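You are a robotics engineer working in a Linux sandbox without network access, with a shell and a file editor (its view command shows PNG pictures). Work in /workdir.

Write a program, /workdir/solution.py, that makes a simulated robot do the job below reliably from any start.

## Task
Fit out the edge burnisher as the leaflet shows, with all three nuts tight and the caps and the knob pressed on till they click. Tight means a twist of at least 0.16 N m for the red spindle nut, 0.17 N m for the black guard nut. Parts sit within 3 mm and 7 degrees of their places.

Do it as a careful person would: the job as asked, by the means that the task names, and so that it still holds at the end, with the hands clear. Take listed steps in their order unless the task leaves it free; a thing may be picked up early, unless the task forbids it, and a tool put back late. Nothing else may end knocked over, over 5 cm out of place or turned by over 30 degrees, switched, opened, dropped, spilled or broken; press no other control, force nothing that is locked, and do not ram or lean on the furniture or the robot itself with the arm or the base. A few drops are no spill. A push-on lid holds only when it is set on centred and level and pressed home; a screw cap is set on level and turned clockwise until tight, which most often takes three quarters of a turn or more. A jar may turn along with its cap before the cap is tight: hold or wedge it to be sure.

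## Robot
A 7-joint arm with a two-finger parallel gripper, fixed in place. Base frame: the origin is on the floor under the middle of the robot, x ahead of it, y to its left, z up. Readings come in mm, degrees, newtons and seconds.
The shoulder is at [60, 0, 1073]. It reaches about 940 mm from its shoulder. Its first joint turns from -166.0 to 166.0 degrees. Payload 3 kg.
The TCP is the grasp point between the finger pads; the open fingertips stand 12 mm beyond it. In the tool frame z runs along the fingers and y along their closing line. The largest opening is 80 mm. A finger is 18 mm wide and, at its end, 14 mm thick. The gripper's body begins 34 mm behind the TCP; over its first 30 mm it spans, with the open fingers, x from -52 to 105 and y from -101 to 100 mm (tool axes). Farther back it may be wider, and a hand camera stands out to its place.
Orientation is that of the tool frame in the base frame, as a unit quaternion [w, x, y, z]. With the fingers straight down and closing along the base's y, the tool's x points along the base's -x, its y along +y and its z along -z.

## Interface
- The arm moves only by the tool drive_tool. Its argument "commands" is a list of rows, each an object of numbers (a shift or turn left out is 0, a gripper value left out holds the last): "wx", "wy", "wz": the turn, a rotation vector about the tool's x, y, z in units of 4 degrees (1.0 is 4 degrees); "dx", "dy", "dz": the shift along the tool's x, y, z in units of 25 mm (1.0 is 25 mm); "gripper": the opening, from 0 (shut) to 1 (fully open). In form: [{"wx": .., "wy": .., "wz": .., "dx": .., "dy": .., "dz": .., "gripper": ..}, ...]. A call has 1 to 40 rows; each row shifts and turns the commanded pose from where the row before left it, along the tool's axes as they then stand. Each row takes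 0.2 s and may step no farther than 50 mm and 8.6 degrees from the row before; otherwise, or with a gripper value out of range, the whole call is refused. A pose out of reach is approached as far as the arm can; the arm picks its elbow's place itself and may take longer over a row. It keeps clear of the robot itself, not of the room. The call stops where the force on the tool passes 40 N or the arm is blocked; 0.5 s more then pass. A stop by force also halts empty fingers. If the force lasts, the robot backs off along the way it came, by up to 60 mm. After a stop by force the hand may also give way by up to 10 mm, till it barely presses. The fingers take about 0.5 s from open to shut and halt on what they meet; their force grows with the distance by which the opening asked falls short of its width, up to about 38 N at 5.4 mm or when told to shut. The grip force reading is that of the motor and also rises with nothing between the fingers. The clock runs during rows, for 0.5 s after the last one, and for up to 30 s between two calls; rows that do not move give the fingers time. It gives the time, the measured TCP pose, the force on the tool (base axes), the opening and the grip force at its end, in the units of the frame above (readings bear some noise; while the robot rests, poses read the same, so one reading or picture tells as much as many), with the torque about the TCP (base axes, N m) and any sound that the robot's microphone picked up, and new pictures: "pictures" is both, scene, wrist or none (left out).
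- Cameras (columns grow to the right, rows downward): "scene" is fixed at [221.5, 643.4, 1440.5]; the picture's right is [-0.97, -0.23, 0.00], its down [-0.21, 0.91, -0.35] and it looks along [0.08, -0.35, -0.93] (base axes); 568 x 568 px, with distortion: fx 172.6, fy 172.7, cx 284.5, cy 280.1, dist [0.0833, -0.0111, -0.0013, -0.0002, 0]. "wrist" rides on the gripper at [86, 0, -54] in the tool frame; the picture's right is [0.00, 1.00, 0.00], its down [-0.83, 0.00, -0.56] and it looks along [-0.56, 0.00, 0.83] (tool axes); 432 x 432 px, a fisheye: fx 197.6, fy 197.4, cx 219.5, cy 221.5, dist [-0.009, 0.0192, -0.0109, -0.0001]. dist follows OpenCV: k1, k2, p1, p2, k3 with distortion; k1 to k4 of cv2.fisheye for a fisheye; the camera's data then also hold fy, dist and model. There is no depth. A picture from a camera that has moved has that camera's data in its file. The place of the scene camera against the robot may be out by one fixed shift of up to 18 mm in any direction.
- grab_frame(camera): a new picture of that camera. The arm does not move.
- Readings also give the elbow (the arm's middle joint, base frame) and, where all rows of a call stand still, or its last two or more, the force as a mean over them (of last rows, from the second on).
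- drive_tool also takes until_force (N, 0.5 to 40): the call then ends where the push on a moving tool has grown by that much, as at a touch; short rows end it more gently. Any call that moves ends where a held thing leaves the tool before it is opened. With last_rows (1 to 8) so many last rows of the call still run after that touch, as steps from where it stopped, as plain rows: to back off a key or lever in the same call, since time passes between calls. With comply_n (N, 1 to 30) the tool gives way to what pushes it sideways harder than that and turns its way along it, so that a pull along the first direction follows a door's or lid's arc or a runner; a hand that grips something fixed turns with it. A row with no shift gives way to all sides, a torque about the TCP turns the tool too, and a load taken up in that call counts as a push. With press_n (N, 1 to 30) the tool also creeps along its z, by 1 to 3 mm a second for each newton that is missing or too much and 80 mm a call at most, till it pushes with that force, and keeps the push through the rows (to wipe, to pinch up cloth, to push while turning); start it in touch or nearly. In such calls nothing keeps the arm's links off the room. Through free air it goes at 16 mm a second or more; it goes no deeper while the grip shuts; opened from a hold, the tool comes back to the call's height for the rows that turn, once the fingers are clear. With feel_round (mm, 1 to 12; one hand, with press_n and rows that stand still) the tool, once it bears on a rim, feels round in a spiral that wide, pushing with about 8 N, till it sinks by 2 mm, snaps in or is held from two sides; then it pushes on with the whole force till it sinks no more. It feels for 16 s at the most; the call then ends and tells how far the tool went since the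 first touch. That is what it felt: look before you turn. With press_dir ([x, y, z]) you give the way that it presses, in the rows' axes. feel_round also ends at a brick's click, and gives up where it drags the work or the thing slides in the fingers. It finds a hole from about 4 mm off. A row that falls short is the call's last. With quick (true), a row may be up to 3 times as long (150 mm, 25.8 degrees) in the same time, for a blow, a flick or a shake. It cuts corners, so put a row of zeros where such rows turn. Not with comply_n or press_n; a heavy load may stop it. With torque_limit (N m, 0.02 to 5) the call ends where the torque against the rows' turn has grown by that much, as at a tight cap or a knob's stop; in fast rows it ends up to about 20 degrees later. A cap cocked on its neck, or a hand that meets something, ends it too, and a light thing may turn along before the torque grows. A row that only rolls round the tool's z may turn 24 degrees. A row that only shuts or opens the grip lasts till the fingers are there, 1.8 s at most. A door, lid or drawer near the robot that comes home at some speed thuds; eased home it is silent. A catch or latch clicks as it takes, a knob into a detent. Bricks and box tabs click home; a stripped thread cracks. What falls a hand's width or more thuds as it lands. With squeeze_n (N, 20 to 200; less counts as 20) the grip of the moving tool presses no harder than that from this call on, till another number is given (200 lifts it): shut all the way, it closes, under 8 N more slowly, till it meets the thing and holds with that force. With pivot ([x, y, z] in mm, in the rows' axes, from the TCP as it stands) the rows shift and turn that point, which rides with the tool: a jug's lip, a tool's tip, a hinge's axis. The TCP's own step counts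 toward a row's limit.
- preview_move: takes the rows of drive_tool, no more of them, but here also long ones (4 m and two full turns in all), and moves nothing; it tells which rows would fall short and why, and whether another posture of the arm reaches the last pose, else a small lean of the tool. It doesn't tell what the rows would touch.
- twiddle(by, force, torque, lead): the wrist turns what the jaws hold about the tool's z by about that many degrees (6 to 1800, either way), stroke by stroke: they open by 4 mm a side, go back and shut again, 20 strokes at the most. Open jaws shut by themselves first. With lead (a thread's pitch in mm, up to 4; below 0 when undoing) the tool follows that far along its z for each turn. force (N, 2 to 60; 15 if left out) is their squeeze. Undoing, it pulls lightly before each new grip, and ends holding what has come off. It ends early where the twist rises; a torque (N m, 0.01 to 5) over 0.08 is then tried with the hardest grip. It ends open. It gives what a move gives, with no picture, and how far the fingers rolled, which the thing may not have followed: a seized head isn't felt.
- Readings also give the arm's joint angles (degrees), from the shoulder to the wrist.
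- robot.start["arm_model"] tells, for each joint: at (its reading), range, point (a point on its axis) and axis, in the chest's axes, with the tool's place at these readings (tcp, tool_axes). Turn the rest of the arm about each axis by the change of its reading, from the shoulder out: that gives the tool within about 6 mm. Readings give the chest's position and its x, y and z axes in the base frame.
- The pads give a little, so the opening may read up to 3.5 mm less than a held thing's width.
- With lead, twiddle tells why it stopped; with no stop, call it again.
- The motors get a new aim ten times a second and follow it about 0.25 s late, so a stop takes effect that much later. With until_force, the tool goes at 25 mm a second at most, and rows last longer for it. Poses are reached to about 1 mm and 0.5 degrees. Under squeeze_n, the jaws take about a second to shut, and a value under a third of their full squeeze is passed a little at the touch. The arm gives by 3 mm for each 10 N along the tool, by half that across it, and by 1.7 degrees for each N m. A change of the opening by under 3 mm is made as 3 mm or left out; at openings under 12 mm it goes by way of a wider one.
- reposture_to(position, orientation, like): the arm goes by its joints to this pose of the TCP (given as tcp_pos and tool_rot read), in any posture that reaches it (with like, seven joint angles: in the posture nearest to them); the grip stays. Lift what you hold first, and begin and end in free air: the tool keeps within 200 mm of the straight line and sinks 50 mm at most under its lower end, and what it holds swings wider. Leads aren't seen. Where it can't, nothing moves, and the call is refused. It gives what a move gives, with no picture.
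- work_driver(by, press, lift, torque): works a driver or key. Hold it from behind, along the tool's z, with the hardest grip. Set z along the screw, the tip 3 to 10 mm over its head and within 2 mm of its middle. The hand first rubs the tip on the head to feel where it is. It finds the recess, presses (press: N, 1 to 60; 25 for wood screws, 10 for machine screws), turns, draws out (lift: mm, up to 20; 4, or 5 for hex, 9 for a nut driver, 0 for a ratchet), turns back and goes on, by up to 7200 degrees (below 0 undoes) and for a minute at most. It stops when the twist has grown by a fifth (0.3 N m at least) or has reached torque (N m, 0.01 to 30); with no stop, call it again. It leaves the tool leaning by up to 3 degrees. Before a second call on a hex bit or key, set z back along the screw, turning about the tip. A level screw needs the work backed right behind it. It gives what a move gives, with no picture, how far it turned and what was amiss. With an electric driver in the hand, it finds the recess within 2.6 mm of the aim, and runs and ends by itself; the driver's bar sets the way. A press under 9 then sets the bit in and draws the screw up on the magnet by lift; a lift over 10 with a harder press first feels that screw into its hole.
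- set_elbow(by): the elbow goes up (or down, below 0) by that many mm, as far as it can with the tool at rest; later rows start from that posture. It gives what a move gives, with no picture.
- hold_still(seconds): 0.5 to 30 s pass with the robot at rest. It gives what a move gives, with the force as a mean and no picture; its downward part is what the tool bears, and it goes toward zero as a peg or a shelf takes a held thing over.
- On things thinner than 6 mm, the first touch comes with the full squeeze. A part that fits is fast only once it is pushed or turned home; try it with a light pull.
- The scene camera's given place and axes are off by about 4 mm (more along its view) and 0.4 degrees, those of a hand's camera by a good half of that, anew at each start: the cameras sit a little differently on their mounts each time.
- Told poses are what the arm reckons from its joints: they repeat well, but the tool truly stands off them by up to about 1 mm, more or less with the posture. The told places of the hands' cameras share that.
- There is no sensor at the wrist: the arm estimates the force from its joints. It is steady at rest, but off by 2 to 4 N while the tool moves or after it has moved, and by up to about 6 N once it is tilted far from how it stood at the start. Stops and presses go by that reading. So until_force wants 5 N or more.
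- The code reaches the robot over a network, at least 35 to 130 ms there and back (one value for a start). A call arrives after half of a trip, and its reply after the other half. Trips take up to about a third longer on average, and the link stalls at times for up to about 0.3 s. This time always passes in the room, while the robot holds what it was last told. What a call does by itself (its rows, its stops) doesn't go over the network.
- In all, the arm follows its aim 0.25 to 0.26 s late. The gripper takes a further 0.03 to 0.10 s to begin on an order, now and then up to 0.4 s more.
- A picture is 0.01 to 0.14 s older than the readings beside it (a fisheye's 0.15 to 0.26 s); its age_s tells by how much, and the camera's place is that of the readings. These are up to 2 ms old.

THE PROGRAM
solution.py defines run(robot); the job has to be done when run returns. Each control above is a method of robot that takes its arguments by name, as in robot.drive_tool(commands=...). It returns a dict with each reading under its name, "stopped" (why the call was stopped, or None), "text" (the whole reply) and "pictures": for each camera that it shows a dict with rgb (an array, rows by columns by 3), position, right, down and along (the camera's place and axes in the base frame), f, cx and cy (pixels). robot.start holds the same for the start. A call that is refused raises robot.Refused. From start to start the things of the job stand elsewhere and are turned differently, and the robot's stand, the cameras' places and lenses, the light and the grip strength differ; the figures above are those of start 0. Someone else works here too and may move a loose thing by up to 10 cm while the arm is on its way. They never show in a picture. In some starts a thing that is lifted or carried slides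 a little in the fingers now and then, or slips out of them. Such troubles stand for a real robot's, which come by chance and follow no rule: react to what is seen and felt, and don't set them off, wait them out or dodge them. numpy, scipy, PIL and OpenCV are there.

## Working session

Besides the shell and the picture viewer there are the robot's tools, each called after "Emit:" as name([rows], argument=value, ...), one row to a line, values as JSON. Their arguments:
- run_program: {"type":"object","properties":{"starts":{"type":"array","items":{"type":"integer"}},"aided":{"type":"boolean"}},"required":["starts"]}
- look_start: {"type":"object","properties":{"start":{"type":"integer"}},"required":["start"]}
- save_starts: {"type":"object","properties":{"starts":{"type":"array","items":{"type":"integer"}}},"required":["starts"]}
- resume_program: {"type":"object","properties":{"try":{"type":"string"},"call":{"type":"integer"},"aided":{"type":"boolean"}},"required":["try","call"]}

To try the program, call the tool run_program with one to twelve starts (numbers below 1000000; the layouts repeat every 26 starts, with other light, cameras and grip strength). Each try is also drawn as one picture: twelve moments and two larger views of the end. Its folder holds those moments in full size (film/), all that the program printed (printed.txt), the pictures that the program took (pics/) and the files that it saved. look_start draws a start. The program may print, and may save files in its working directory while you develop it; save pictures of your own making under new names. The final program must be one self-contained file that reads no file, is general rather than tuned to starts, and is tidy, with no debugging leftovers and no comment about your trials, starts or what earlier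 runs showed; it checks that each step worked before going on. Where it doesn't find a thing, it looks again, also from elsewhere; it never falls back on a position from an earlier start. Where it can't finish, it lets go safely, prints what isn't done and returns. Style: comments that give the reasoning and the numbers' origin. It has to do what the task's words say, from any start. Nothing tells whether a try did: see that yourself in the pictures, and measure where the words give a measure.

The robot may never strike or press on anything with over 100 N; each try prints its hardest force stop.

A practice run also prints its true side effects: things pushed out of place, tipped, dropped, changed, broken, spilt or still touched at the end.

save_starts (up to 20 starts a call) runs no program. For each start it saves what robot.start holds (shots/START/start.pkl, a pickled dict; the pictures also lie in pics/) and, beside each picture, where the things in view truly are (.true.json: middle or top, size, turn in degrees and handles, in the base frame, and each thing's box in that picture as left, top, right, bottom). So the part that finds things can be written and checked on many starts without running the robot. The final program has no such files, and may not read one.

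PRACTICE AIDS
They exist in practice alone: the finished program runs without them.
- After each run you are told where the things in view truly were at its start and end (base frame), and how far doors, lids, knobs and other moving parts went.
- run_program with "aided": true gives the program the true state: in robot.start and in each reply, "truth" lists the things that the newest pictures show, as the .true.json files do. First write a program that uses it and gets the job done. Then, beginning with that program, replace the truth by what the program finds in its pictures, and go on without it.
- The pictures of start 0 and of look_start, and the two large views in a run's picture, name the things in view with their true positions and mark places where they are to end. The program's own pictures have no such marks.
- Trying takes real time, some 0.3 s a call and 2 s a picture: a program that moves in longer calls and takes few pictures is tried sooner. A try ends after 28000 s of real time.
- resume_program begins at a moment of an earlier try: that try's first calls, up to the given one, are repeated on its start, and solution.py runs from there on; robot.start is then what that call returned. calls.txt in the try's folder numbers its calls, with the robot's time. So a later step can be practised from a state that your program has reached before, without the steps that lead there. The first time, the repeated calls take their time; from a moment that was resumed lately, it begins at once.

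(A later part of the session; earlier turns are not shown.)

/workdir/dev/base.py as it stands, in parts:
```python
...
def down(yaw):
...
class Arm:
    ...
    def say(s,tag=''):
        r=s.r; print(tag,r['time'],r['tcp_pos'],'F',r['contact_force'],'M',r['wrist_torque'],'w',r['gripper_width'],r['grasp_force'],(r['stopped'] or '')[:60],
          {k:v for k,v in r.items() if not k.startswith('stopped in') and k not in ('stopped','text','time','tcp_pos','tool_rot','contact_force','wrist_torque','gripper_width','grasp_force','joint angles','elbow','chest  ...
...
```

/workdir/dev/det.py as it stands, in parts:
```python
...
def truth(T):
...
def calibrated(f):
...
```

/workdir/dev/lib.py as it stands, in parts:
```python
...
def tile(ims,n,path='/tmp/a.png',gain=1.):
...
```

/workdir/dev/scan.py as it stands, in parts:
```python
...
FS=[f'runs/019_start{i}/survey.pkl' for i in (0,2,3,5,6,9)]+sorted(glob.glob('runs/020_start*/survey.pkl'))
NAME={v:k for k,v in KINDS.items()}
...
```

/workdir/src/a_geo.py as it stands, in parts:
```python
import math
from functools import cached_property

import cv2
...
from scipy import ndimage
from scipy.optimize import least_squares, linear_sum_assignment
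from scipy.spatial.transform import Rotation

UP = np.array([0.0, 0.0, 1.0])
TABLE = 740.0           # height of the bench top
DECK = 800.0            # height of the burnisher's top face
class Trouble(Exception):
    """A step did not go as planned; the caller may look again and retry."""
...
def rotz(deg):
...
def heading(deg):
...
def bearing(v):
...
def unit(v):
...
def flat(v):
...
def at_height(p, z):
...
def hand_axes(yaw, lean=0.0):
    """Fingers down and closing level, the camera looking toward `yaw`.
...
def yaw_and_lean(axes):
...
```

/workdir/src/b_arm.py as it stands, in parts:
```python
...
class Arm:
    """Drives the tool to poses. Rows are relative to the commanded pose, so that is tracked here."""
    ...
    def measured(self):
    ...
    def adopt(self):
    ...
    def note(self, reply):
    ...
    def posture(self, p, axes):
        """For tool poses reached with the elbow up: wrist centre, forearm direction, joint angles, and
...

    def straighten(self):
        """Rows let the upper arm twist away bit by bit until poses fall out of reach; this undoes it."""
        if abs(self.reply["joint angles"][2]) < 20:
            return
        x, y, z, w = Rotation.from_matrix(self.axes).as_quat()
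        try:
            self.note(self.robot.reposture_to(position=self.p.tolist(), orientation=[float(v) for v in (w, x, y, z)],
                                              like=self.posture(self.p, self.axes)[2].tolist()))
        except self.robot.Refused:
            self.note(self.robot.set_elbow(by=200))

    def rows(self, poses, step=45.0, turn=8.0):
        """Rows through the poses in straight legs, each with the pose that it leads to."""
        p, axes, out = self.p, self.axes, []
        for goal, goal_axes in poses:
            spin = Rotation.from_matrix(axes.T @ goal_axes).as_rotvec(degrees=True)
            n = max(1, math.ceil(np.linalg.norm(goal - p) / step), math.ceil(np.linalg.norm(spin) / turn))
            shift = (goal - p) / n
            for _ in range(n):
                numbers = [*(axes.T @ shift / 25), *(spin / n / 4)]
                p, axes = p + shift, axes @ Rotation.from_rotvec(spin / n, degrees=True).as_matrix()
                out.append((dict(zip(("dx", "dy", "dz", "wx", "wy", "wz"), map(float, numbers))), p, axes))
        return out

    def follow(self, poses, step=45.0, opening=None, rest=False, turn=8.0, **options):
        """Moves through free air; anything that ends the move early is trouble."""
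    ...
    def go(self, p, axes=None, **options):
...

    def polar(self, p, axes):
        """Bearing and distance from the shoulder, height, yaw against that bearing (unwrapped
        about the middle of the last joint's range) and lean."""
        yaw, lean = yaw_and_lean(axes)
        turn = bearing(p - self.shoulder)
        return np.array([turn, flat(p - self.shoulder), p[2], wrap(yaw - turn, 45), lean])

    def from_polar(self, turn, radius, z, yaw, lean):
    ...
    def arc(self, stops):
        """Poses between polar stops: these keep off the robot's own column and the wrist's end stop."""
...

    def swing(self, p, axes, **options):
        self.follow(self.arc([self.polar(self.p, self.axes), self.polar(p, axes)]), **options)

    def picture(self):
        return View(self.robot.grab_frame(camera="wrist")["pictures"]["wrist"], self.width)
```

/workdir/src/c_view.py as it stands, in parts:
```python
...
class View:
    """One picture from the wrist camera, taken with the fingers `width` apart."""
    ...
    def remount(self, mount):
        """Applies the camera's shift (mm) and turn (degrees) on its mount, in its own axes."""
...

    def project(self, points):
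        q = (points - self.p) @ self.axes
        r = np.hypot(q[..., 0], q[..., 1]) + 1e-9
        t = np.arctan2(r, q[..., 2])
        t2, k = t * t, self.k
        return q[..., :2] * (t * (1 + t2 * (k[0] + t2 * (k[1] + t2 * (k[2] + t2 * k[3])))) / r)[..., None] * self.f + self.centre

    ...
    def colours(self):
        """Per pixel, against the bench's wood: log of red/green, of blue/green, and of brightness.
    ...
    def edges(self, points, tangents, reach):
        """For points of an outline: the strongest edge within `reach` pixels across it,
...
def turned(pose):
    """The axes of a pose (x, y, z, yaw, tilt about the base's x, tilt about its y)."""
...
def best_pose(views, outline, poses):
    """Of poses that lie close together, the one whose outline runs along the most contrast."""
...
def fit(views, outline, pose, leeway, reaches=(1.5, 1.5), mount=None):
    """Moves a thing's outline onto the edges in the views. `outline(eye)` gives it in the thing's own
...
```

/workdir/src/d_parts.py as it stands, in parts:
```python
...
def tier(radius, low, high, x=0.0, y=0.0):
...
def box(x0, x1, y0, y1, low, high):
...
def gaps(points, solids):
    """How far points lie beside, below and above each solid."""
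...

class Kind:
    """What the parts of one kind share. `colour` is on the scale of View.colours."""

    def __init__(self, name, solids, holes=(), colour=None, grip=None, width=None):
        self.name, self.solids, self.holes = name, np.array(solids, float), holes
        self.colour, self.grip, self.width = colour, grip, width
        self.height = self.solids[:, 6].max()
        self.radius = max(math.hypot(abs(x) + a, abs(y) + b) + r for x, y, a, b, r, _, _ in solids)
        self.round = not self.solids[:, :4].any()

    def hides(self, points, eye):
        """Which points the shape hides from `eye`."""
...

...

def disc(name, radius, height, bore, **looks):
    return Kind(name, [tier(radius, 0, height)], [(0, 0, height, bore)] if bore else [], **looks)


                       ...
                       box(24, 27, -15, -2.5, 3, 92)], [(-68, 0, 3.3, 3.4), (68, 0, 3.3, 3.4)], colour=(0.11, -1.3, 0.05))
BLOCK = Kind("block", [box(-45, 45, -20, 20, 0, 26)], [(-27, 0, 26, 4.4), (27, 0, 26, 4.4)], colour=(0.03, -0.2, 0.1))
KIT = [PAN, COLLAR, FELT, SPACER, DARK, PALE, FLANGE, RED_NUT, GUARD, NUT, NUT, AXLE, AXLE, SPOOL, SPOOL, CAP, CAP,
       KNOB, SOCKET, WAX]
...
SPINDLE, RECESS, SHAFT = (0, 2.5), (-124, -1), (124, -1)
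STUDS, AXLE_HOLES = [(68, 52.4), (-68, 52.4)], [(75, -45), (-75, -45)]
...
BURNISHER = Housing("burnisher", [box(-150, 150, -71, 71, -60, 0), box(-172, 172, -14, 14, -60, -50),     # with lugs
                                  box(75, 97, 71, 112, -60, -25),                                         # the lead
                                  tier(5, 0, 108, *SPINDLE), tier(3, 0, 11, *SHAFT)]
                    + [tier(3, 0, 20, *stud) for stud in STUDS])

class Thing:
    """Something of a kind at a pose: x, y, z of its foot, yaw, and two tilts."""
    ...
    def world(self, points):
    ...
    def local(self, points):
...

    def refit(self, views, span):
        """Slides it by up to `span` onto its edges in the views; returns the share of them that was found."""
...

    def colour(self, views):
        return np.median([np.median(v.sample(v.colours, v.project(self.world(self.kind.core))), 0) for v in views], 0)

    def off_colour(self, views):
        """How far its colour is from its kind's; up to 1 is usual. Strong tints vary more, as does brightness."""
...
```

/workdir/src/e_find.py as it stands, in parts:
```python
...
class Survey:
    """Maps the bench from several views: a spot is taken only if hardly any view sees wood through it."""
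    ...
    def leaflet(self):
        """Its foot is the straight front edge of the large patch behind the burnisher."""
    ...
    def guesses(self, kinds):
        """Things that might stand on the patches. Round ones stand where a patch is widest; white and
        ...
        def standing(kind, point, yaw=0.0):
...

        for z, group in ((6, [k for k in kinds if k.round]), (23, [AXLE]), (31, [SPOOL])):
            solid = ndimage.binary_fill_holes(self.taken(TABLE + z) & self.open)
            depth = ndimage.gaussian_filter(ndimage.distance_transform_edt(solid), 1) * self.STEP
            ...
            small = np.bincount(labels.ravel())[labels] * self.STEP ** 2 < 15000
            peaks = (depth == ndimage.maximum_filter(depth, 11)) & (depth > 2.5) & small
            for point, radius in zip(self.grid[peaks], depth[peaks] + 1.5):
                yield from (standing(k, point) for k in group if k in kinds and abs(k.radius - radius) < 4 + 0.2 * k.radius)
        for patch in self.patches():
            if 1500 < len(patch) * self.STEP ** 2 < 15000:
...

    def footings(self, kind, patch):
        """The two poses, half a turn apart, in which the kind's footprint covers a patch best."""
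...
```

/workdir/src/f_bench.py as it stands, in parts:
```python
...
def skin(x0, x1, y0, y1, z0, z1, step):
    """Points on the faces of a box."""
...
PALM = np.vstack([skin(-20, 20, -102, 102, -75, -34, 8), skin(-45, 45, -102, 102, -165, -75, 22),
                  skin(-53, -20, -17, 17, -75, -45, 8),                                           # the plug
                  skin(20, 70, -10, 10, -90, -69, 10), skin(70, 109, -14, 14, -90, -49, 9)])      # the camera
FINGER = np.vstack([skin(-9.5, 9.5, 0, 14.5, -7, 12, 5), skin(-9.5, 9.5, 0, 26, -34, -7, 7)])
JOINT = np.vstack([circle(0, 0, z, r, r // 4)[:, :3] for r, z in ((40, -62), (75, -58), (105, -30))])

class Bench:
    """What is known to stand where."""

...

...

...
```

View /tmp/a.png

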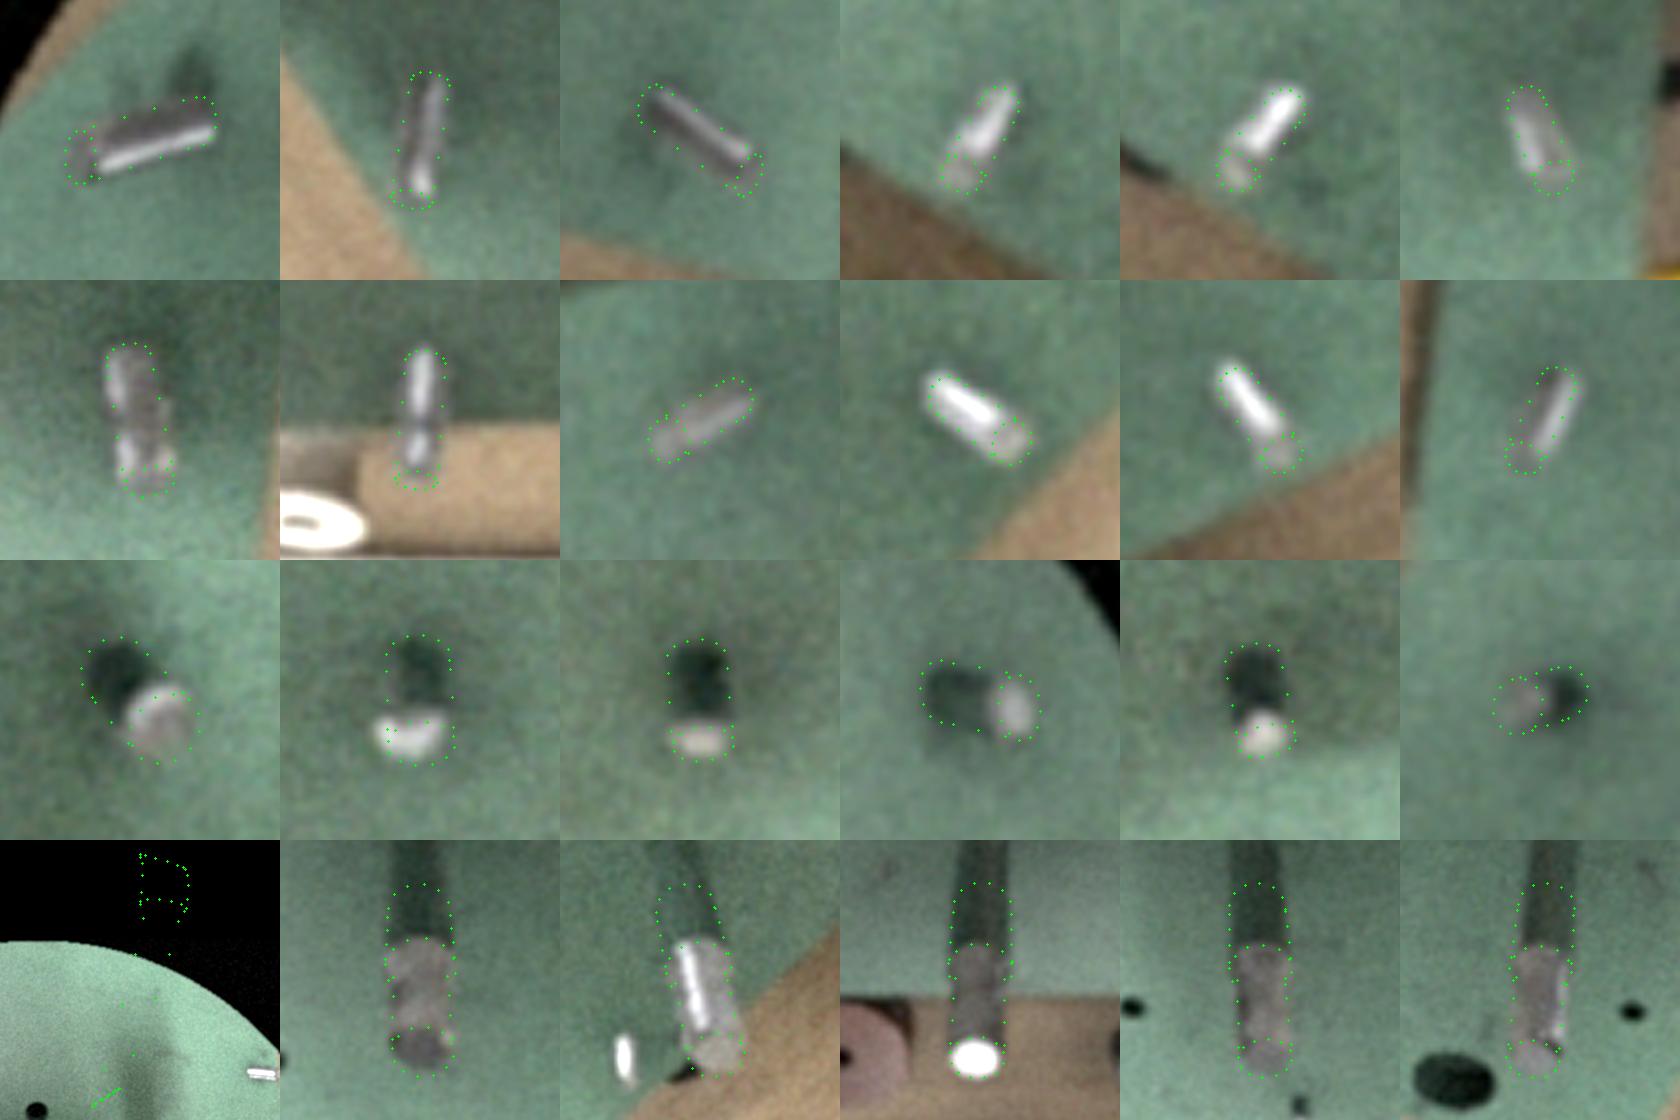

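```bash
cd /workdir; python3 - <<'E'
s=open('src/a_geo.py').read()
s=s.replace("import math\nfrom functools import cached_property\n","import copy\nimport math\nfrom collections import Counter, namedtuple\nfrom functools import cached_property\n").replace("from scipy.optimize import least_squares, linear_sum_assignment\n","")
s+='''

def fingertip(lean):
    """How far the lowest corner of a finger hangs under the TCP."""
    return 12 * math.cos(math.radians(lean)) + 9.5 * abs(math.sin(math.radians(lean)))
'''
open('src/a_geo.py','w').write(s)

s=open('src/b_arm.py').read()
a=s.index("    def straighten"); b=s.index("    def rows")
s=s[:a]+'''    def straighten(self):
        """Rows let the upper arm twist away bit by bit until poses fall out of reach; this undoes it.
        The tool dips on the way, by under a millimetre for each degree, so it rises first."""
        twist = abs(self.reply["joint angles"][2])
        if twist < 20:
            return
        self.go(self.p + 0.7 * twist * UP)
        x, y, z, w = Rotation.from_matrix(self.axes).as_quat()
        try:
            self.note(self.robot.reposture_to(position=self.p.tolist(), orientation=[float(v) for v in (w, x, y, z)],
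                                              like=self.posture(self.p, self.axes)[2].tolist()))
        except self.robot.Refused:
            self.note(self.robot.set_elbow(by=200))

'''+s[b:]
a=s.index("    def polar")
s=s[:a]+'''    def settle(self, p, axes, point):
        """Brings a point of the tool to within a quarter of a millimetre of where the pose puts it.
        The joints stick by up to a millimetre, so each correction comes with a small hop."""
        self.go(p, axes, step=15, rest=True)
        for _ in range(6):
            at, now = self.measured()
            miss, twist = p + axes @ point - at - now @ point, Rotation.from_matrix(axes @ now.T).as_rotvec()
            if flat(miss) < 0.25 and np.linalg.norm(twist) < math.radians(0.35):
                break
            turn = Rotation.from_rotvec(0.7 * twist).as_matrix()
            goal = self.p + 0.8 * at_height(miss, 0) + self.axes @ point - turn @ self.axes @ point
            self.follow([(self.p + 2 * UP, self.axes), (goal, turn @ self.axes)], rest=True)

    def touch(self, shift, force=7.0, step=2.0):
        """Moves slowly by `shift` unless it meets something; tells whether it did."""
        start, way, rows = self.p, unit(shift), self.rows([(self.p + shift, self.axes)], step)
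        for i in range(0, len(rows), 40):
            reply = self.note(self.robot.drive_tool(commands=[r[0] for r in rows[i:i + 40]], until_force=force))
            if reply["stopped"]:
                self.p = start + way * ((self.measured()[0] - start) @ way)
                return True
        self.p = start + shift
        return False

    def press(self, force, seconds=2.0, **options):
        """Pushes straight down."""
        self.note(self.robot.drive_tool(commands=[{}] * round(seconds / 0.2), press_n=force,
                                        press_dir=(-self.axes[2]).tolist(), **options))
        self.adopt()

    def jaws(self, opening, **options):
        self.opening = opening
        self.note(self.robot.drive_tool(commands=[{"gripper": opening / 80}, {}, {}], **options))

'''+s[a:]
a=s.index("    def swing"); b=s.index("    def picture")
s=s[:a]+s[b:]
open('src/b_arm.py','w').write(s)

s=open('src/c_view.py').read()
s=s.replace('''    def project(self, points):''','''    def seen_from(self, origin, axes):
        """The same picture, with its camera given in another frame."""
        view = copy.copy(self)
        view.p, view.axes = (self.p - origin) @ axes, axes.T @ self.axes
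        return view

    def project(self, points):''')
open('src/c_view.py','w').write(s)

s=open('src/d_parts.py').read()
a=s.index("class Kind:"); b=s.index("    def hides")
s=s[:a]+'''# A way to hold a part: where the TCP goes in its frame, how high the fingertips stay above its foot,
# the directions that the camera may look in, and the width between the pads.
Grip = namedtuple("Grip", "x y tips yaws width")


class Kind:
    """What the parts of one kind share. `colour` is on the scale of View.colours."""

    def __init__(self, name, solids, holes=(), colour=None, grips=(), squeeze=200):
        self.name, self.solids, self.holes = name, np.array(solids, float), holes
        self.colour, self.grips, self.squeeze = colour, grips, squeeze
        self.height = self.solids[:, 6].max()
        self.radius = max(math.hypot(abs(x) + a, abs(y) + b) + r for x, y, a, b, r, _, _ in solids)
        self.round = not self.solids[:, :4].any()

'''+s[b:]
a=s.index("def disc("); b=s.index("BLOCK =")
s=s[:a]+'''def turned_part(name, tiers, bore, tips, colour, **more):
    width = 2 * max(radius for radius, _, high in tiers if high > tips)
    return Kind(name, [tier(*t) for t in tiers], [(0, 0, tiers[-1][2], bore)] if bore else [], colour,
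                [Grip(0, 0, tips, range(0, 360, 10), width)], **more)


# Tall parts are held high, so that the fingers stay above whatever they go into.
COLLAR = turned_part("drive collar", [(17.8, 0, 9.6)], 5.0, 1.5, (-0.12, 0.18, 0.25))
FELT = turned_part("felt wheel", [(27.9, 0, 15.8)], 4.9, 2, (-0.09, 0.12, 0.6))
SPACER = turned_part("spacer", [(11.6, 0, 9.6)], 5.0, 1.5, (0.12, -0.57, 0.0))
DARK = turned_part("dark wheel", [(26.5, 0, 22)], 5.1, 2, (0.22, 0.0, -0.5))
PALE = turned_part("pale wheel", [(22.8, 0, 21.7)], 4.9, 2, (0.11, -0.2, 0.2))
FLANGE = turned_part("top flange", [(15.9, 0, 8.8)], 5.4, 1.5, (-0.1, 0.18, -0.55))
RED_NUT = turned_part("spindle nut", [(8, 0, 4.5), (14.5, 4.5, 15.2)], 3.7, 3, (0.97, 0.07, -0.6))
NUT = turned_part("guard nut", [(7, 0, 5), (11.9, 5, 15)], 2.6, 3, (-0.1, 0.18, -0.55))
AXLE = turned_part("guide axle", [(3, 0, 19), (9, 19, 27), (3.5, 27, 66)], 0, 38, (-0.09, 0.14, -0.05))
SPOOL = turned_part("guide spool", [(12.8, 0, 31.8)], 3.7, 14, (-0.09, 0.11, 0.4))
CAP = turned_part("axle cap", [(7.8, 0, 9.5), (5.2, 9.5, 13.2)], 0, 2.5, (-0.3, 0.86, -0.45))
KNOB = turned_part("speed knob", [(13, 0, 17.2)], 0, 3.5, (-0.13, 0.2, 0.05))
SOCKET = turned_part("wax socket", [(13.8, 0, 36)], 11, 22, (0.22, -0.76, -0.45))
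WAX = turned_part("wax stick", [(10.2, 0, 51.6)], 0, 34.5, (0.26, -0.82, 0.0), squeeze=20)

# These two are fitted in their first grip; the others only serve to bring them within better reach.
PAN = Kind("dust pan", [box(-35.2, 35.2, -26.5, 52, 0, 3), box(-35.2, -32, -26.5, 52, 0, 30),
                        box(32, 35.2, -26.5, 52, 0, 30), box(-35.2, 35.2, 48.8, 52, 0, 30),
                        box(-40, 40, -29.5, -26.5, 0, 34), box(-11.6, 11.6, -50.7, -29.5, 9, 27)],
           colour=(-0.11, 0.17, 0.15),
           grips=[Grip(0, -41.5, 12, (90, 270), 23.3), Grip(0, -38.6, 12, (0, 180), 24.2), Grip(0, 50.4, 14, (0, 180), 3.2),
                  Grip(33.6, 12, 14, (90, 270), 3.2), Grip(-33.6, 12, 14, (90, 270), 3.2)])
GUARD = Kind("guard", [box(-85, 85, -15, 15, 0, 3.3), box(-27, 27, -2.5, 1.5, 3, 92),
                       box(-27, -24, -15, -2.5, 3, 92), box(24, 27, -15, -2.5, 3, 92)],
             [(-68, 0, 3.3, 3.4), (68, 0, 3.3, 3.4)], (0.11, -1.3, 0.05),
             [Grip(0, -6, 68, (90, 270), 54), Grip(0, -0.5, 72, (0, 180), 4)])
'''+s[b:]
s=s.replace("colour=(0.03, -0.2, 0.1))","(0.04, -0.14, 0.25))").replace("tier(3, 0, 20, *stud)","tier(3, 0, 18, *stud)")
a=s.index("    def refit"); b=s.index("    def colour(")
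s=s[:a]+'''    def refit(self, views, span, leeway=(1, 1, 0, 1, 0, 0)):
        """Slides it by up to `span` onto its edges in the views; returns the share of them that was found."""
        pixel = np.linalg.norm(views[0].p - self.p) / views[0].f[0]
        for reach, step in ((span, 1.5 * pixel), (pixel, pixel / 2)) if span else ():
            shifts = step * np.arange(-round(reach / step), round(reach / step) + 1)
            yaws = [0] if self.kind.round else np.degrees(shifts / self.kind.radius)
            poses = self.pose + np.stack(np.meshgrid(shifts, shifts, 0, yaws, 0, 0), -1).reshape(-1, 6)
            self.pose = best_pose(views, self.kind.outline, poses)
        self.pose, share = fit(views, self.kind.outline, self.pose, np.multiply(leeway, [1, 1, 1, not self.kind.round, 1, 1]))
        return share

'''+s[b:]
open('src/d_parts.py','w').write(s)

s=open('src/e_find.py').read()
s=s.replace("    def footings(self","""    def spots(self):
        \"\"\"Places on the bench top, well away from its edges.\"\"\"
        inner = ndimage.distance_transform_edt(np.pad(self.top, 1))[1:-1, 1:-1] * self.STEP > 70
        return self.burnisher.world(self.grid[::10, ::10][inner[::10, ::10]] + (TABLE - DECK) * UP)

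    def footings(self""")
s=s.replace('''        for z, group in ((6, [k for k in kinds if k.round]), (23, [AXLE]), (31, [SPOOL])):
''','''        for z, group in ((6, [k for k in kinds if k.round]), (23, {AXLE} & kinds), (31, {SPOOL} & kinds)):
''').replace("for k in group if k in kinds and abs","for k in group if abs")
s=s.replace('''            for point, radius in zip(self.grid[peaks], depth[peaks] + 1.5):
                yield from (standing(k, point) for k in group if abs(k.radius - radius) < 4 + 0.2 * k.radius)
''','''            labels, count = ndimage.label(peaks)
            for spot in ndimage.center_of_mass(peaks, labels, range(1, count + 1)):
                i, j = np.round(spot).astype(int)
                yield from (standing(k, self.grid[i, j]) for k in group if abs(k.radius - depth[i, j] - 1.5) < 4 + 0.2 * k.radius)
''').replace("peaks = (depth == ndimage.maximum_filter(depth, 11)) & (depth > 2.5) & small","peaks = (depth > ndimage.maximum_filter(depth, 11) - 0.3) & (depth > 2.5) & small")
open('src/e_find.py','w').write(s)

s=open('src/f_bench.py').read()
s=s[:s.index("class Bench:")]+'''Pose = namedtuple("Pose", "score p axes")          # of the tool; a score under zero rules it out


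class Bench:
    """What is known to stand where."""

    def __init__(self, arm):
        self.arm, self.fixed, self.loose, self.spots = arm, [], [], None

    @property
    def things(self):
        return self.fixed + self.loose

    def views_of(self, thing, views):
        """The four nearest views that have a free sight of it."""
        middle = thing.world([0, 0, thing.kind.height / 2])
        views = sorted((v for v in views if v.clear(v.project(middle))), key=lambda v: np.linalg.norm(v.p - middle))
        return [v for v in views[:8] if not any(t.kind.hides(t.local(middle[None]), t.local(v.p))[0]
                                                for t in self.fixed if t.kind.height > 50)][:4]

    def identify(self, survey, wanted):
        """Fits each guess to the views and keeps the best ones that do not overlap, as many of each kind as wanted."""
        def rated(guesses):
            for guess in guesses:
                views = self.views_of(guess, survey.views)
                if views and guess.off_colour(views) < 2.5:
                    share = guess.refit(views, 4 if guess.kind.round else 8)
                    yield share - 0.15 * max(0, guess.off_colour(views) - 0.8), guess

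        def overlap(a, b):
            in_block = {a.kind, b.kind} == {AXLE, BLOCK} and a.p[2] != b.p[2]
            return not in_block and gaps(a.local(b.world(b.kind.core)), a.kind.solids)[0].min() < 0

        left, found = Counter([*wanted, BLOCK]), list(rated(survey.guesses({*wanted, BLOCK})))
        found += list(rated(Thing(AXLE, block.world([x, y, 7])) for score, block in found
                            if block.kind is BLOCK and score > 0.3 for x, y, _, _ in BLOCK.holes))
        self.loose = []
        for score, thing in sorted(found, key=lambda f: -f[0]):
            if score > 0.2 and left[thing.kind] and not any(overlap(other, thing) for other in self.loose):
                left[thing.kind] -= 1
                self.loose.append(thing)

    def clearance(self, p, axes, opening, things, load=None):
        """For tool poses: how far the hand, the wrist and a load (points in the tool's frame) stay from
        the things. Heights are known better than places, so they count double."""
        finger = FINGER + [0, opening / 2, 0]
        hand = np.vstack([PALM, finger, finger * [1, -1, 1]] + ([] if load is None else [load]))
        wrist, forearm, _, _ = self.arm.posture(p, axes)
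        points = np.concatenate([p[:, None] + hand @ axes.transpose(0, 2, 1), wrist[:, None] + JOINT,
                                 (wrist - 130 * forearm)[:, None] + JOINT], 1)
        least = np.where(points[..., 2].min(1) < TABLE + 1, -1.0, 50.0)
        for thing in things:
            near = points[..., 2] < thing.p[2] + thing.kind.height + 25
            near[near] = np.hypot(*(points[near][:, :2] - thing.p[:2]).T) < thing.kind.radius + 50
            if near.any():
                beside, _, above = gaps(thing.local(points[near]), thing.kind.solids)
                np.minimum.at(least, np.nonzero(near)[0], np.maximum(beside, 2 * above).min(1))
        return least

    def poses(self, way, grip, lean, things):
        """For each direction of a grip, the tool's pose at the last of the part's poses `way`, rated by
        the worst of them: 3 mm of clearance are needed and 14 are plenty, and likewise some spare reach."""
        scores = []
        for part in way:
            p = np.tile(part.world([grip.x, grip.y, grip.tips + fingertip(lean)]), (len(grip.yaws), 1))
            axes = np.array([hand_axes(part.yaw + yaw, lean) for yaw in grip.yaws])
            room = np.min([self.arm.posture(q, axes)[3] for q in (p, p * [1, 1, 0] + 960 * UP)], 0)
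            clear, ok = np.zeros(len(p)), room > 2
            if ok.any():
                clear[ok] = self.clearance(p[ok], axes[ok], opening_for(grip), things)
            scores.append(np.where(clear > 3, np.minimum(clear, 14) + 0.15 * np.minimum(room, 30), -1))
        return [Pose(*pose) for pose in zip(np.min(scores, 0), p, axes)]


def opening_for(grip):
    return min(80.0, grip.width + 12)
'''
open('src/f_bench.py','w').write(s)
E
cat > src/g_job.py <<'E'


# ---------------------------------------------------------------- the job

# The leaflet's steps. Heights are those of the part's foot above the burnisher's top: where it first
# meets its seat, how low the hand takes it, and where it ends.
Step = namedtuple("Step", "kind spot entry low home")
STEPS = ([Step(PAN, (0, -44.5), -51, -51, -52)]
         + [Step(kind, SPINDLE, 108, max(home, 72), home)
            for kind, home in ((COLLAR, 0), (FELT, 10), (SPACER, 26), (DARK, 36), (PALE, 58), (FLANGE, 80))]
         + [Step(RED_NUT, SPINDLE, 108, 97, 89), Step(GUARD, (0, STUDS[0][1]), 18, 0, 0)]
         + [Step(NUT, stud, 18, 10, 3.3) for stud in STUDS]
         + [Step(AXLE, hole, 0, -19, -19) for hole in AXLE_HOLES]
         + [Step(SPOOL, hole, 47, 8, 8) for hole in AXLE_HOLES]
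         + [Step(CAP, hole, 47, 40, 40) for hole in AXLE_HOLES]
         + [Step(KNOB, SHAFT, 11, 0.5, 0.5), Step(SOCKET, RECESS, 0, -20, -20), Step(WAX, RECESS, 16, -16, -16)])
PAN_START = (0, -127)                                                       # its tip just short of the slot
LANE = Kind("lane", [box(-48, 48, -190, -71, -60, 0)])                      # what the pan sweeps on its way in
LEANS = (0, 12, -12, 25, -25, 35, 45)
Plan = namedtuple("Plan", "score grip lean pick place")


class Job:
    def __init__(self, robot):
        self.arm = Arm(robot)
        self.bench = Bench(self.arm)
        self.mount = np.zeros(6)
        self.burnisher = None
        self.wanted = list(KIT)             # kinds that are not on the burnisher yet
        self.held = self.plan = None        # the part in the hand, in the hand's frame, and how it is held

    def look(self):
        return self.arm.picture().remount(self.mount)

    # ---- getting about

    def travel(self, p, axes, opening=None):
        """Up, across at the lowest height that clears everything by a good margin, and down."""
        arm, load = self.arm, None
        if self.held:
            x, y, a, b, r, low, high = self.held.kind.solids.T
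            corners = (x - a - r).min(), (x + a + r).max(), (y - b - r).min(), (y + b + r).max(), 0, high.max()
            load = self.held.world(skin(*corners, 12)) @ hand_axes(0, self.plan.lean)
        a, d = arm.polar(arm.p, arm.axes), arm.polar(p, axes)
        # Far out and close in, the wrist has little room to turn, so turns are made at a middling distance.
        b, c = (np.r_[s[0], np.clip(s[1], 400, 700), s[2:]] for s in (a, d))
        for z in np.arange(max(a[2], d[2]), 1120, 15):
            legs = [arm.arc([np.r_[s[:2], z, s[3:]] for s in stops]) for stops in ((a, b, c), (c, d))]
            ps, turns = map(np.array, zip((at_height(arm.p, z), arm.axes), *legs[0], *legs[1]))
            if self.bench.clearance(ps, turns, max(arm.width, opening or 0), self.bench.things, load).min() > 32:
                break
        else:
            raise Trouble("there is no free way")
        arm.follow([(at_height(arm.p, z), arm.axes)] * 2 + legs[0])
        arm.straighten()
        arm.follow([legs[0][-1]] + legs[1] + legs[1][-1:] + [(p, axes)], opening=opening, rest=True)

    # ---- finding things

    def find_burnisher(self):
        """Looks from where the arm is, then all along the bench, until it sees the burnisher from above.
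        Its outline, seen with the hand turned in five ways, also shows how the camera sits on its mount."""
        arm, start = self.arm, bearing(self.arm.p - self.arm.shoulder)
        for turn in (None, 0, 45, -45, 90, -90):
            if turn is not None:
                self.travel(*arm.from_polar(np.clip(start + turn, -150, 150), 520, 1080, 0, 0))
            guess = find_burnisher(self.look())
            if not guess:
                continue
            out = bearing(guess.p - arm.shoulder)
            self.travel(at_height(guess.p - 30 * heading(out), 1050), hand_axes(out))
            views = [self.look()]
            guess = find_burnisher(views[0])
            if guess and guess.refit(views, 9) > 0.3:
                break
        else:
            raise Trouble("the burnisher is not in sight")
        for yaw in (-100, -30, 40, 110, 180):
            self.travel(at_height(guess.p, 945), hand_axes(out + yaw))
            views.append(self.look())
        self.burnisher = guess
        self.bench.fixed = [guess]
        self.calibrate(views, (8, 6, 4, 2.5))
        return views

    def calibrate(self, views, reaches):
        result, _ = fit(views, BURNISHER.outline, self.burnisher.pose, [10, 10, 0, 3, 0, 0], reaches, self.mount)
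        self.burnisher.pose, self.mount = result[:6], result[6:]
        for view in views:
            view.remount(self.mount)

    def survey(self, views=(), shift=0):
        """Looks over the whole bench, from two rows of places, and finds all loose things anew."""
        arm, first, views = self.arm, self.bench.spots is None, list(views)
        for y, xs in ((-130, (0, 220, 440)), (130, (440, 220, 0, -220, -440)), (-130, (-440, -220))):
            for x in xs:
                out = at_height(self.burnisher.world([x + shift, y, 0]) - arm.shoulder, 0)
                p = at_height(arm.shoulder + unit(out) * np.clip(flat(out), 380, 740), 980)
                self.travel(p, hand_axes(self.burnisher.yaw + 90), 80.0)
                views.append(self.look())
        if first:
            self.calibrate(views, (4, 2.5, 1.5, 1.5))
        survey = Survey(views, self.burnisher)
        if first:
            self.bench.spots = survey.spots()
            self.bench.fixed += filter(None, [survey.leaflet()])
        self.bench.identify(survey, self.wanted)

    def find(self, kind):
        for shift in (None, 80, -80):
            if shift:
                self.survey(shift=shift)
            parts = [thing for thing in self.bench.loose if thing.kind is kind]
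            if parts:
                return min(parts, key=lambda part: flat(part.p - self.arm.shoulder))
        raise Trouble(f"no {kind.name} is in sight")

    # ---- planning

    def seat(self, step, z, spot=None):
        return Thing(step.kind, self.burnisher.world([*(spot or step.spot), z]), self.burnisher.yaw)

    def best_plan(self, part, way, grips, things):
        """The best way to hold a part both where it is and along `way`. The lean has to be the same at
        both ends, and so has the direction unless the part is round."""
        best, things = Plan(-1, *[None] * 4), [t for t in things if t is not part]
        for lean in LEANS:
            for grip in grips:
                if best.score >= 18.5 - 0.1 * abs(lean):
                    return best
                picks, places = (self.bench.poses(w, grip, lean, things) for w in ([part], way))
                if part.kind.round:
                    picks, places = ([max(poses, key=lambda q: q.score - 0.005 * abs(self.arm.polar(q.p, q.axes)[3] - 45))]
                                     for poses in (picks, places))
                for pick, place in zip(picks, places):
                    score = min(pick.score, place.score)
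                    if score > 0 and max(score - 0.1 * abs(lean), 0.1) > best.score:
                        best = Plan(max(score - 0.1 * abs(lean), 0.1), grip, lean, pick, place)
        return best

    def free_spots(self, part):
        """Poses on open bench for a part, the roomiest and nearest first."""
        spots, kind = self.bench.spots, part.kind
        things = [t for t in self.bench.things if t is not part] + [Thing(LANE, self.burnisher.p, self.burnisher.yaw)]
        room = np.min([gaps(t.local(spots), t.kind.solids)[0].min(1) for t in things], 0) - kind.radius
        reach = np.hypot(*(spots - self.arm.shoulder)[:, :2].T)
        merit = np.minimum(room, 60) - 0.02 * np.linalg.norm(spots - part.p, axis=1) - 0.3 * np.maximum(abs(reach - 540) - 130, 0)
        merit[room < 15] = -np.inf
        for _ in range(8):
            best = spots[np.argmax(merit)]
            if merit.max() > -np.inf:
                yield from (Thing(kind, best, part.yaw + turn) for turn in ((0,) if kind.round else (0, 45, -45, 90, -90, 135, -135, 180)))
            merit[np.linalg.norm(spots - best, axis=1) < 70] = -np.inf

    def move_aside(self, part, onward=None):
        """Sets a part down on open bench; with `onward`, somewhere that it can be fitted from."""
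        for spot in self.free_spots(part):
            others = [t for t in self.bench.things if t is not part]
            if onward and self.best_plan(spot, onward, part.kind.grips[:1], others).score < 0:
                continue
            plan = self.best_plan(part, [spot], part.kind.grips, others)
            if plan.score > 0:
                self.pick(part, plan)
                return self.set_down(spot)
        raise Trouble(f"the hand cannot get at the {part.kind.name}")

    def make_plan(self, part, way):
        """Clears what is in the way of fitting a part, or moves the part itself, until there is a plan."""
        bench, grips = self.bench, part.kind.grips[:1]
        for _ in range(6):
            plan = self.best_plan(part, way, grips, bench.things)
            if plan.score > 0:
                return part, plan
            plan = self.best_plan(part, way, grips, [t for t in bench.things if not t.kind.grips or t in bench.fixed])
            if plan.score > 0:
                def gap(thing):
                    return min(bench.clearance(q.p[None], q.axes[None], opening_for(plan.grip), [thing])[0] for q in plan[3:])
                self.move_aside(min((t for t in bench.loose if t is not part and t.kind.grips), key=gap))
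            else:
                part = self.move_aside(part, way)
        raise Trouble(f"there is no room to fit the {part.kind.name}")

    # ---- handling

    def hand_frame(self):
        """A frame that rides with the hand and is level while the hand keeps its lean."""
        p, axes = self.arm.measured()
        return p, axes @ hand_axes(0, self.plan.lean).T

    def pick(self, part, plan):
        arm, kind, grip, axes = self.arm, part.kind, plan.grip, plan.pick.axes
        # First look along the fingers' direction, from above any loose thing, if the arm can get there.
        over = at_height(plan.pick.p, max(TABLE + 115, plan.pick.p[2] + 45))
        sight = part.p - axes[:, 2] * (over[2] + 54 - part.p[2]) / -axes[2, 2] - axes @ [86, 0, -54]
        tries = [q + rise * UP for rise in (0, 30, 60, 100) for q in (at_height(sight, over[2]), over)]
        self.travel(next((q for q in tries if arm.posture(q, axes)[3] > 2 and self.bench.clearance(
            q[None], axes[None], opening_for(grip), self.bench.things)[0] > 20), tries[-1]), axes, opening_for(grip))
        views, before = [self.look()], part.pose.copy()
        share = part.refit(views, 6)
        log('look', kind.name, 'share', share, 'colour', part.off_colour(views), 'moved', part.pose - before, views=views, thing=part)
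        if share < 0.2 or part.off_colour(views) > 3:
            raise Trouble(f"the {kind.name} is no longer where it was")
        p = part.world([grip.x, grip.y, grip.tips + fingertip(plan.lean)])
        axes = rotz(part.yaw - before[3]) @ axes
        self.travel(at_height(p, over[2] - 15), axes)
        if arm.touch(p - arm.p, step=5):
            raise Trouble(f"the hand met something over the {kind.name}")
        # A second look, from another angle, gives its height against the hand as well.
        views.append(self.look())
        share = part.refit(views, 0, (1, 1, 0.7, 1, 0, 0))
        arm.jaws(0, squeeze_n=kind.squeeze)
        log('grip', share, 'z', part.p[2], 'w', arm.width, 'lean', plan.lean, 'score', plan.pick.score, plan.place.score, views=views[1:], thing=part)
        if abs(arm.width - grip.width + 0.5) > 2.8:
            raise Trouble(f"the fingers did not close on the {kind.name}")
        self.bench.loose.remove(part)
        self.plan = plan
        origin, frame = self.hand_frame()
        self.held = Thing(kind, (part.p - origin) @ frame, part.yaw - bearing(frame[:, 0]))
        self.held.pose[4:] = Rotation.align_vectors([frame[2]], [UP])[0].as_rotvec(degrees=True)[:2]
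        # The closing fingers centre the part and square it up.
        self.held.pose[3] = self.held.pose[3] if kind.round else 90 * round(self.held.pose[3] / 90)
        self.held.pose[1] -= self.held.world([grip.x, grip.y, grip.tips])[1]
        self.held.pose[4] = 0
        arm.go(arm.p + 25 * UP, step=10, rest=True)
        view, before = self.look().seen_from(*self.hand_frame()), self.held.pose.copy()
        self.held_share = self.held.refit([view], 0, (0.3, 0.5, 0.3, 0.5, 0.3, 0.3))
        log('held', self.held_share, self.held.pose, 'moved', self.held.pose - before, views=[view], thing=self.held)

    def check_held(self, view):
        """Makes sure that the part still sits in the hand as it did."""
        view, before = view.seen_from(*self.hand_frame()), self.held.pose.copy()
        probe = copy.copy(self.held)
        share = probe.refit([view], 0, (0.3, 0.5, 0.3, 0.5, 0.3, 0.3))
        log('check', share, 'moved', probe.pose - before, 'w', self.arm.width, views=[view], thing=probe)

    def hand_for(self, goal, yaw):
        """The tool's pose that puts the held part at `goal`, and the part's foot in the tool's frame."""
        level = hand_axes(0, self.plan.lean)
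        frame = rotz(yaw + self.held.yaw if goal.kind.round else goal.yaw) @ turned(self.held.pose).T
        return goal.p - frame @ self.held.p, frame @ level, self.held.p @ level

    def foot(self):
        """Where the held part's foot is."""
        origin, frame = self.hand_frame()
        return origin + frame @ self.held.p

    def let_go(self):
        self.arm.jaws(opening_for(self.plan.grip))
        self.held = None

    def set_down(self, spot):
        arm = self.arm
        p, axes, _ = self.hand_for(spot, yaw_and_lean(self.plan.place.axes)[0])
        self.travel(p + 15 * UP, axes)
        self.check_held(self.look())
        arm.touch(-18 * UP, 5, 1.5)
        spot.pose[:2] = self.foot()[:2]
        self.let_go()
        arm.go(arm.p + 40 * UP, step=15)
        self.bench.loose.append(spot)
        return spot

    def line_up(self, step, z, spot=None):
        """Takes the held part to a height over its seat, by a picture that shows both it and the burnisher."""
        yaw = yaw_and_lean(self.plan.place.axes)[0]
        self.travel(*self.hand_for(self.seat(step, z + 6, spot), yaw)[:2])
        view, here = self.look(), copy.copy(self.burnisher)
        self.check_held(view)
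        share = here.refit([view], 0, (1, 1, 0.7, 0.15, 0, 0))
        log('deck', share, self.burnisher.local(here.p), here.yaw - self.burnisher.yaw, views=[view], thing=here)
        goal = Thing(step.kind, here.world([*(spot or step.spot), z]), here.yaw)
        self.arm.settle(*self.hand_for(goal, yaw))
        return here

    def insert(self, step):
        """Lowers the held part onto its seat, and feels for the seat if it lands on the rim."""
        arm = self.arm
        for _ in range(3):
            here = self.line_up(step, step.entry + 3)
            log('aim', here.local(self.foot()) - [*step.spot, 0])
            for feel in (False, True):
                if feel:
                    arm.press(10, feel_round=4)
                    log('felt', here.local(self.foot()) - [*step.spot, 0], arm.reply['text'][:0])
                hit = arm.touch(min(step.low - 0.5 - here.local(self.foot())[2], -0.5) * UP)
                log('down', hit, here.local(self.foot()) - [*step.spot, 0], 'F', arm.reply['contact_force'])
                if here.local(self.foot())[2] < step.entry - 4:
                    return here
            arm.go(arm.p + 10 * UP)
        raise Trouble(f"the {step.kind.name} does not go on")

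    def slide_pan(self, step):
        arm = self.arm
        here = self.line_up(step, step.entry, PAN_START)
        way = heading(here.yaw + 90)
        hit = arm.touch((step.spot[1] + 1 - here.local(self.foot())[1]) * way, step=3)
        log('slid', hit, here.local(self.foot()), 'F', arm.reply['contact_force'])
        if here.local(self.foot())[1] < step.spot[1] - 2:
            arm.go(arm.p + (PAN_START[1] - here.local(self.foot())[1]) * way, step=10)
            raise Trouble("the pan does not go in")
        self.let_go()

    def click(self, step, here):
        """Presses the held cap or knob until it is heard to snap home."""
        arm = self.arm
        for force in (20, 30, 30):
            arm.sounds.clear()
            arm.press(force)
            log('press', force, here.local(self.foot()) - [*step.spot, 0], arm.sounds, 'F', arm.reply['contact_force'])
            if any("snap" in sound or "click" in sound for sound in arm.sounds):
                break
        arm.press(2, 1.0)

    def height_of(self, step):
        """Looks how high a part sits on its seat."""
        view, part = self.look(), self.seat(step, step.home)
        poses = part.pose + np.arange(-3, step.entry - step.home + 2, 0.5)[:, None] * np.eye(6)[2]
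        part.pose = best_pose([view], step.kind.outline, poses)
        share = part.refit([view], 0, (0.3, 0.3, 1, 0.2, 0, 0))
        log('height', part.p[2] - DECK - step.home, share, views=[view], thing=part)
        return part.p[2] - DECK

    def tighten_red(self, step):
        arm, grip = self.arm, RED_NUT.grips[0]
        pose = max(self.bench.poses([self.seat(step, step.low)], grip, 0, self.bench.fixed),
                   key=lambda q: -abs(arm.polar(q.p, q.axes)[3] - 45))
        self.travel(pose.p + 25 * UP, pose.axes, opening_for(grip))
        arm.settle(pose.p + 2 * UP, pose.axes, np.zeros(3))
        for _ in range(6):
            reply = arm.note(arm.robot.twiddle(by=720, force=20, torque=0.25, lead=2))
            arm.adopt()
            log('twiddle', arm.p[2], reply['stopped'], reply['text'].split('\n')[:1], [k for k in reply if 'roll' in k])
            if reply["stopped"]:
                break
        arm.go(arm.p + 30 * UP, step=15)

    def tighten_black(self, step):
        """The guard and the wheels leave the hand no room to spin, so it leans away from them and turns
        the nut in strokes about the stud. The twist is what the wrist is rid of when the fingers open."""
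        arm, grip = self.arm, NUT.grips[0]._replace(tips=1.5, yaws=range(0, 360, 5))
        strokes = []
        for lean in (-25, -20, -15, 20, 25, 30, 35):
            poses = self.bench.poses([self.seat(step, step.home)], grip, lean, self.bench.things)
            for i in range(len(poses)):
                run = next(n for n in range(25) if n == 24 or poses[(i - n) % len(poses)].score < 7)
                strokes.append((run, [poses[(i - n) % len(poses)] for n in range(run)]))
        count, poses = max(strokes, key=lambda stroke: stroke[0])
        log('stroke', count * 5 - 5, yaw_and_lean(poses[0].axes))
        if count < 7:
            raise Trouble("there is no room to turn the guard nut")
        self.travel(poses[0].p + 25 * UP, poses[0].axes, opening_for(grip))
        view, here = self.look(), copy.copy(self.burnisher)
        here.refit([view], 0, (1, 1, 0.7, 0.15, 0, 0))
        p, turn = poses[0].p + here.world([*step.spot, 0]) - self.seat(step, 0).p, 5 * (count - 1)
        arm.touch(p + 0.5 * UP - arm.p)
        tight, twists = 0, []
        for _ in range(math.ceil(11 * 360 / turn)):
            arm.jaws(0, squeeze_n=30)
            arm.follow([(p, rotz(-turn) @ poses[0].axes)], rest=True)
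            wound = arm.reply["wrist_torque"][2]
            arm.jaws(opening_for(grip) - 3)
            twist = wound - arm.reply["wrist_torque"][2]
            twists.append(round(twist, 2))
            tight = tight + 1 if abs(twist) > 0.2 else 0
            if tight == 2:
                break
            arm.follow([(p + 0.5 * UP, poses[0].axes)])
        log('twists', twists, arm.sounds)
        arm.go(arm.p + 25 * UP, step=15)

    def fit_part(self, step):
        arm, bench, kind = self.arm, self.bench, step.kind
        way = [self.seat(step, step.low)]
        if kind is PAN:
            way.append(self.seat(step, step.entry, PAN_START))
            lane = Thing(LANE, self.burnisher.p, self.burnisher.yaw)
            for thing in list(bench.loose):
                if thing.kind is not PAN and gaps(lane.local(thing.world(thing.kind.core)), LANE.solids)[0].min() < 2:
                    self.move_aside(thing)
        self.pick(*self.make_plan(self.find(kind), way))
        if kind is PAN:
            self.slide_pan(step)
        else:
            here = self.insert(step)
            if kind in (CAP, KNOB):
                self.click(step, here)
            self.let_go()
        self.wanted.remove(kind)
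        arm.go(arm.p + 30 * UP, step=15, rest=True)
        if kind is RED_NUT:
            self.tighten_red(step)
        if kind is NUT:
            self.tighten_black(step)
        if kind is not PAN:
            self.height_of(step)
        bench.fixed.append(self.seat(step, step.home))

    def recover(self):
        arm = self.arm
        if self.held and arm.width > 2:
            raise Trouble("still holding")
        self.held = None
        arm.jaws(max(arm.opening, arm.width + 10))
        arm.go(arm.p + 30 * UP, step=15)
        self.survey()

    def run(self):
        self.survey(self.find_burnisher())
        log('found', len(self.bench.loose), 'mount', self.mount)
        for step in STEPS:
            for attempt in range(3):
                try:
                    log('==', step.kind.name)
                    self.fit_part(step)
                    break
                except Trouble as trouble:
                    print(f"{step.kind.name}: {trouble}")
                    self.recover()
            else:
                return
        self.arm.go(at_height(self.arm.p, 1000))
E
cat > src/t_dev.py <<'E'

import pickle, traceback, os
JOB = None; NPIC = 0; CALLS = 0; STEP = ''
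def fmt(a):
    if isinstance(a, (np.ndarray, list, tuple)) and len(a) and not isinstance(a[0], str): return '[' + ' '.join(f'{float(v):.2f}'.rstrip('0').rstrip('.') for v in a) + ']'
    return f'{a:.2f}' if isinstance(a, (float, np.floating)) else str(a)
def log(*a, views=(), thing=None):
    global NPIC
    tag = ''
    for v in views[:1]:
        pickle.dump(dict(rgb=v.rgb, width=v.width, p=v.p, axes=v.axes, f=v.f, centre=v.centre, k=v.k, kind=thing.kind.name, pose=thing.pose.copy(), tag=a[0]), open(f'p{NPIC:03d}.pkl', 'wb')); tag = f'p{NPIC:03d}'; NPIC += 1
    LOG.write(f"{JOB.arm.reply['time']:.0f} c{CALLS} {tag} " + ' '.join(map(fmt, a)) + '\n'); LOG.flush()
class Spy:
    def __init__(s, robot): s.r = robot
    def __getattr__(s, n):
        f = getattr(s.r, n)
        if n in ('start', 'Refused'): return f
        def call(**k):
            global CALLS
            CALLS += 1; r = f(**k)
            if r.get('stopped') and 'as much as was asked' not in r['stopped']: log('STOPPED', n, r['stopped'][:200])
            for l in r['text'].split('\n'):
                if l.startswith('heard'): log(l)
            if n == 'twiddle' or 'feel_round' in k: log('TEXT', ' | '.join(l for l in r['text'].split('\n') if not l.startswith(('tool_rot', 'joint', 'elbow', 'chest', 'time')))[:600])
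            return r
        return call
def run(robot):
    global JOB, LOG
    LOG = open('log.txt', 'w'); JOB = Job(Spy(robot))
    try: JOB.run()
    except Exception: print(traceback.format_exc()[-700:]); log(traceback.format_exc())
E
cat > dev/build.sh <<'E'
cd /workdir; cat src/[a-s]_*.py src/t_dev.py > solution.py; python3 -c "import solution"
E
sh dev/build.sh
cat > dev/plan.py <<'E'
from scan import *
# offline: detection + planning on saved surveys
class Rb: start=pickle.load(open('shots/0/start.pkl','rb'))
def log(*a,**k): pass
def job(f):
    d,V,x=calibrated(f); V=[v for v,e in zip(V,d['V']) if e['tag']!='low']; t=time.time()
    J=Job(Rb); J.burnisher=Thing(BURNISHER,x[:3],x[3]); B=J.bench; S=Survey(V,J.burnisher); B.fixed=[J.burnisher,S.leaflet()]; B.spots=S.spots(); B.identify(S,KIT)
    bad=[(k,c) for k,c,y in truth(d['T']) if k and k!='leaflet' and not any(NAME[g.kind]==k and flat(g.p-c)<3.5 for g in B.loose)]
    print(f[5:17],len(B.loose),bad,round(time.time()-t),flush=True)
    return dict(f=f,spots=B.spots,fixed=[t.pose for t in B.fixed],loose=[(NAME[t.kind],t.pose) for t in B.loose])
if __name__=='__main__':
    from multiprocessing import Pool
    cv2.setNumThreads(1); pickle.dump(Pool(2).map(job,FS),open('dev/worlds.pkl','wb'))
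E
OMP_NUM_THREADS=1 OPENBLAS_NUM_THREADS=1 python3 dev/plan.py
```

```text
019_start3/s 21 [] 17
019_start0/s 21 [] 17
019_start2/s 21 [] 15
019_start5/s 21 [] 16
019_start6/s 21 [] 18
020_start1/s 21 [] 18
020_start10/ 21 [] 17
019_start9/s 21 [] 18
020_start13/ 21 [] 17
020_start11/ 21 [] 18
020_start14/ 21 [] 14
020_start12/ 21 [] 15
020_start15/ 21 [] 15
020_start7/s 20 [('axle', array([600., 225., 780.]))] 16
020_start4/s 21 [] 15
020_start8/s 21 [] 15
```

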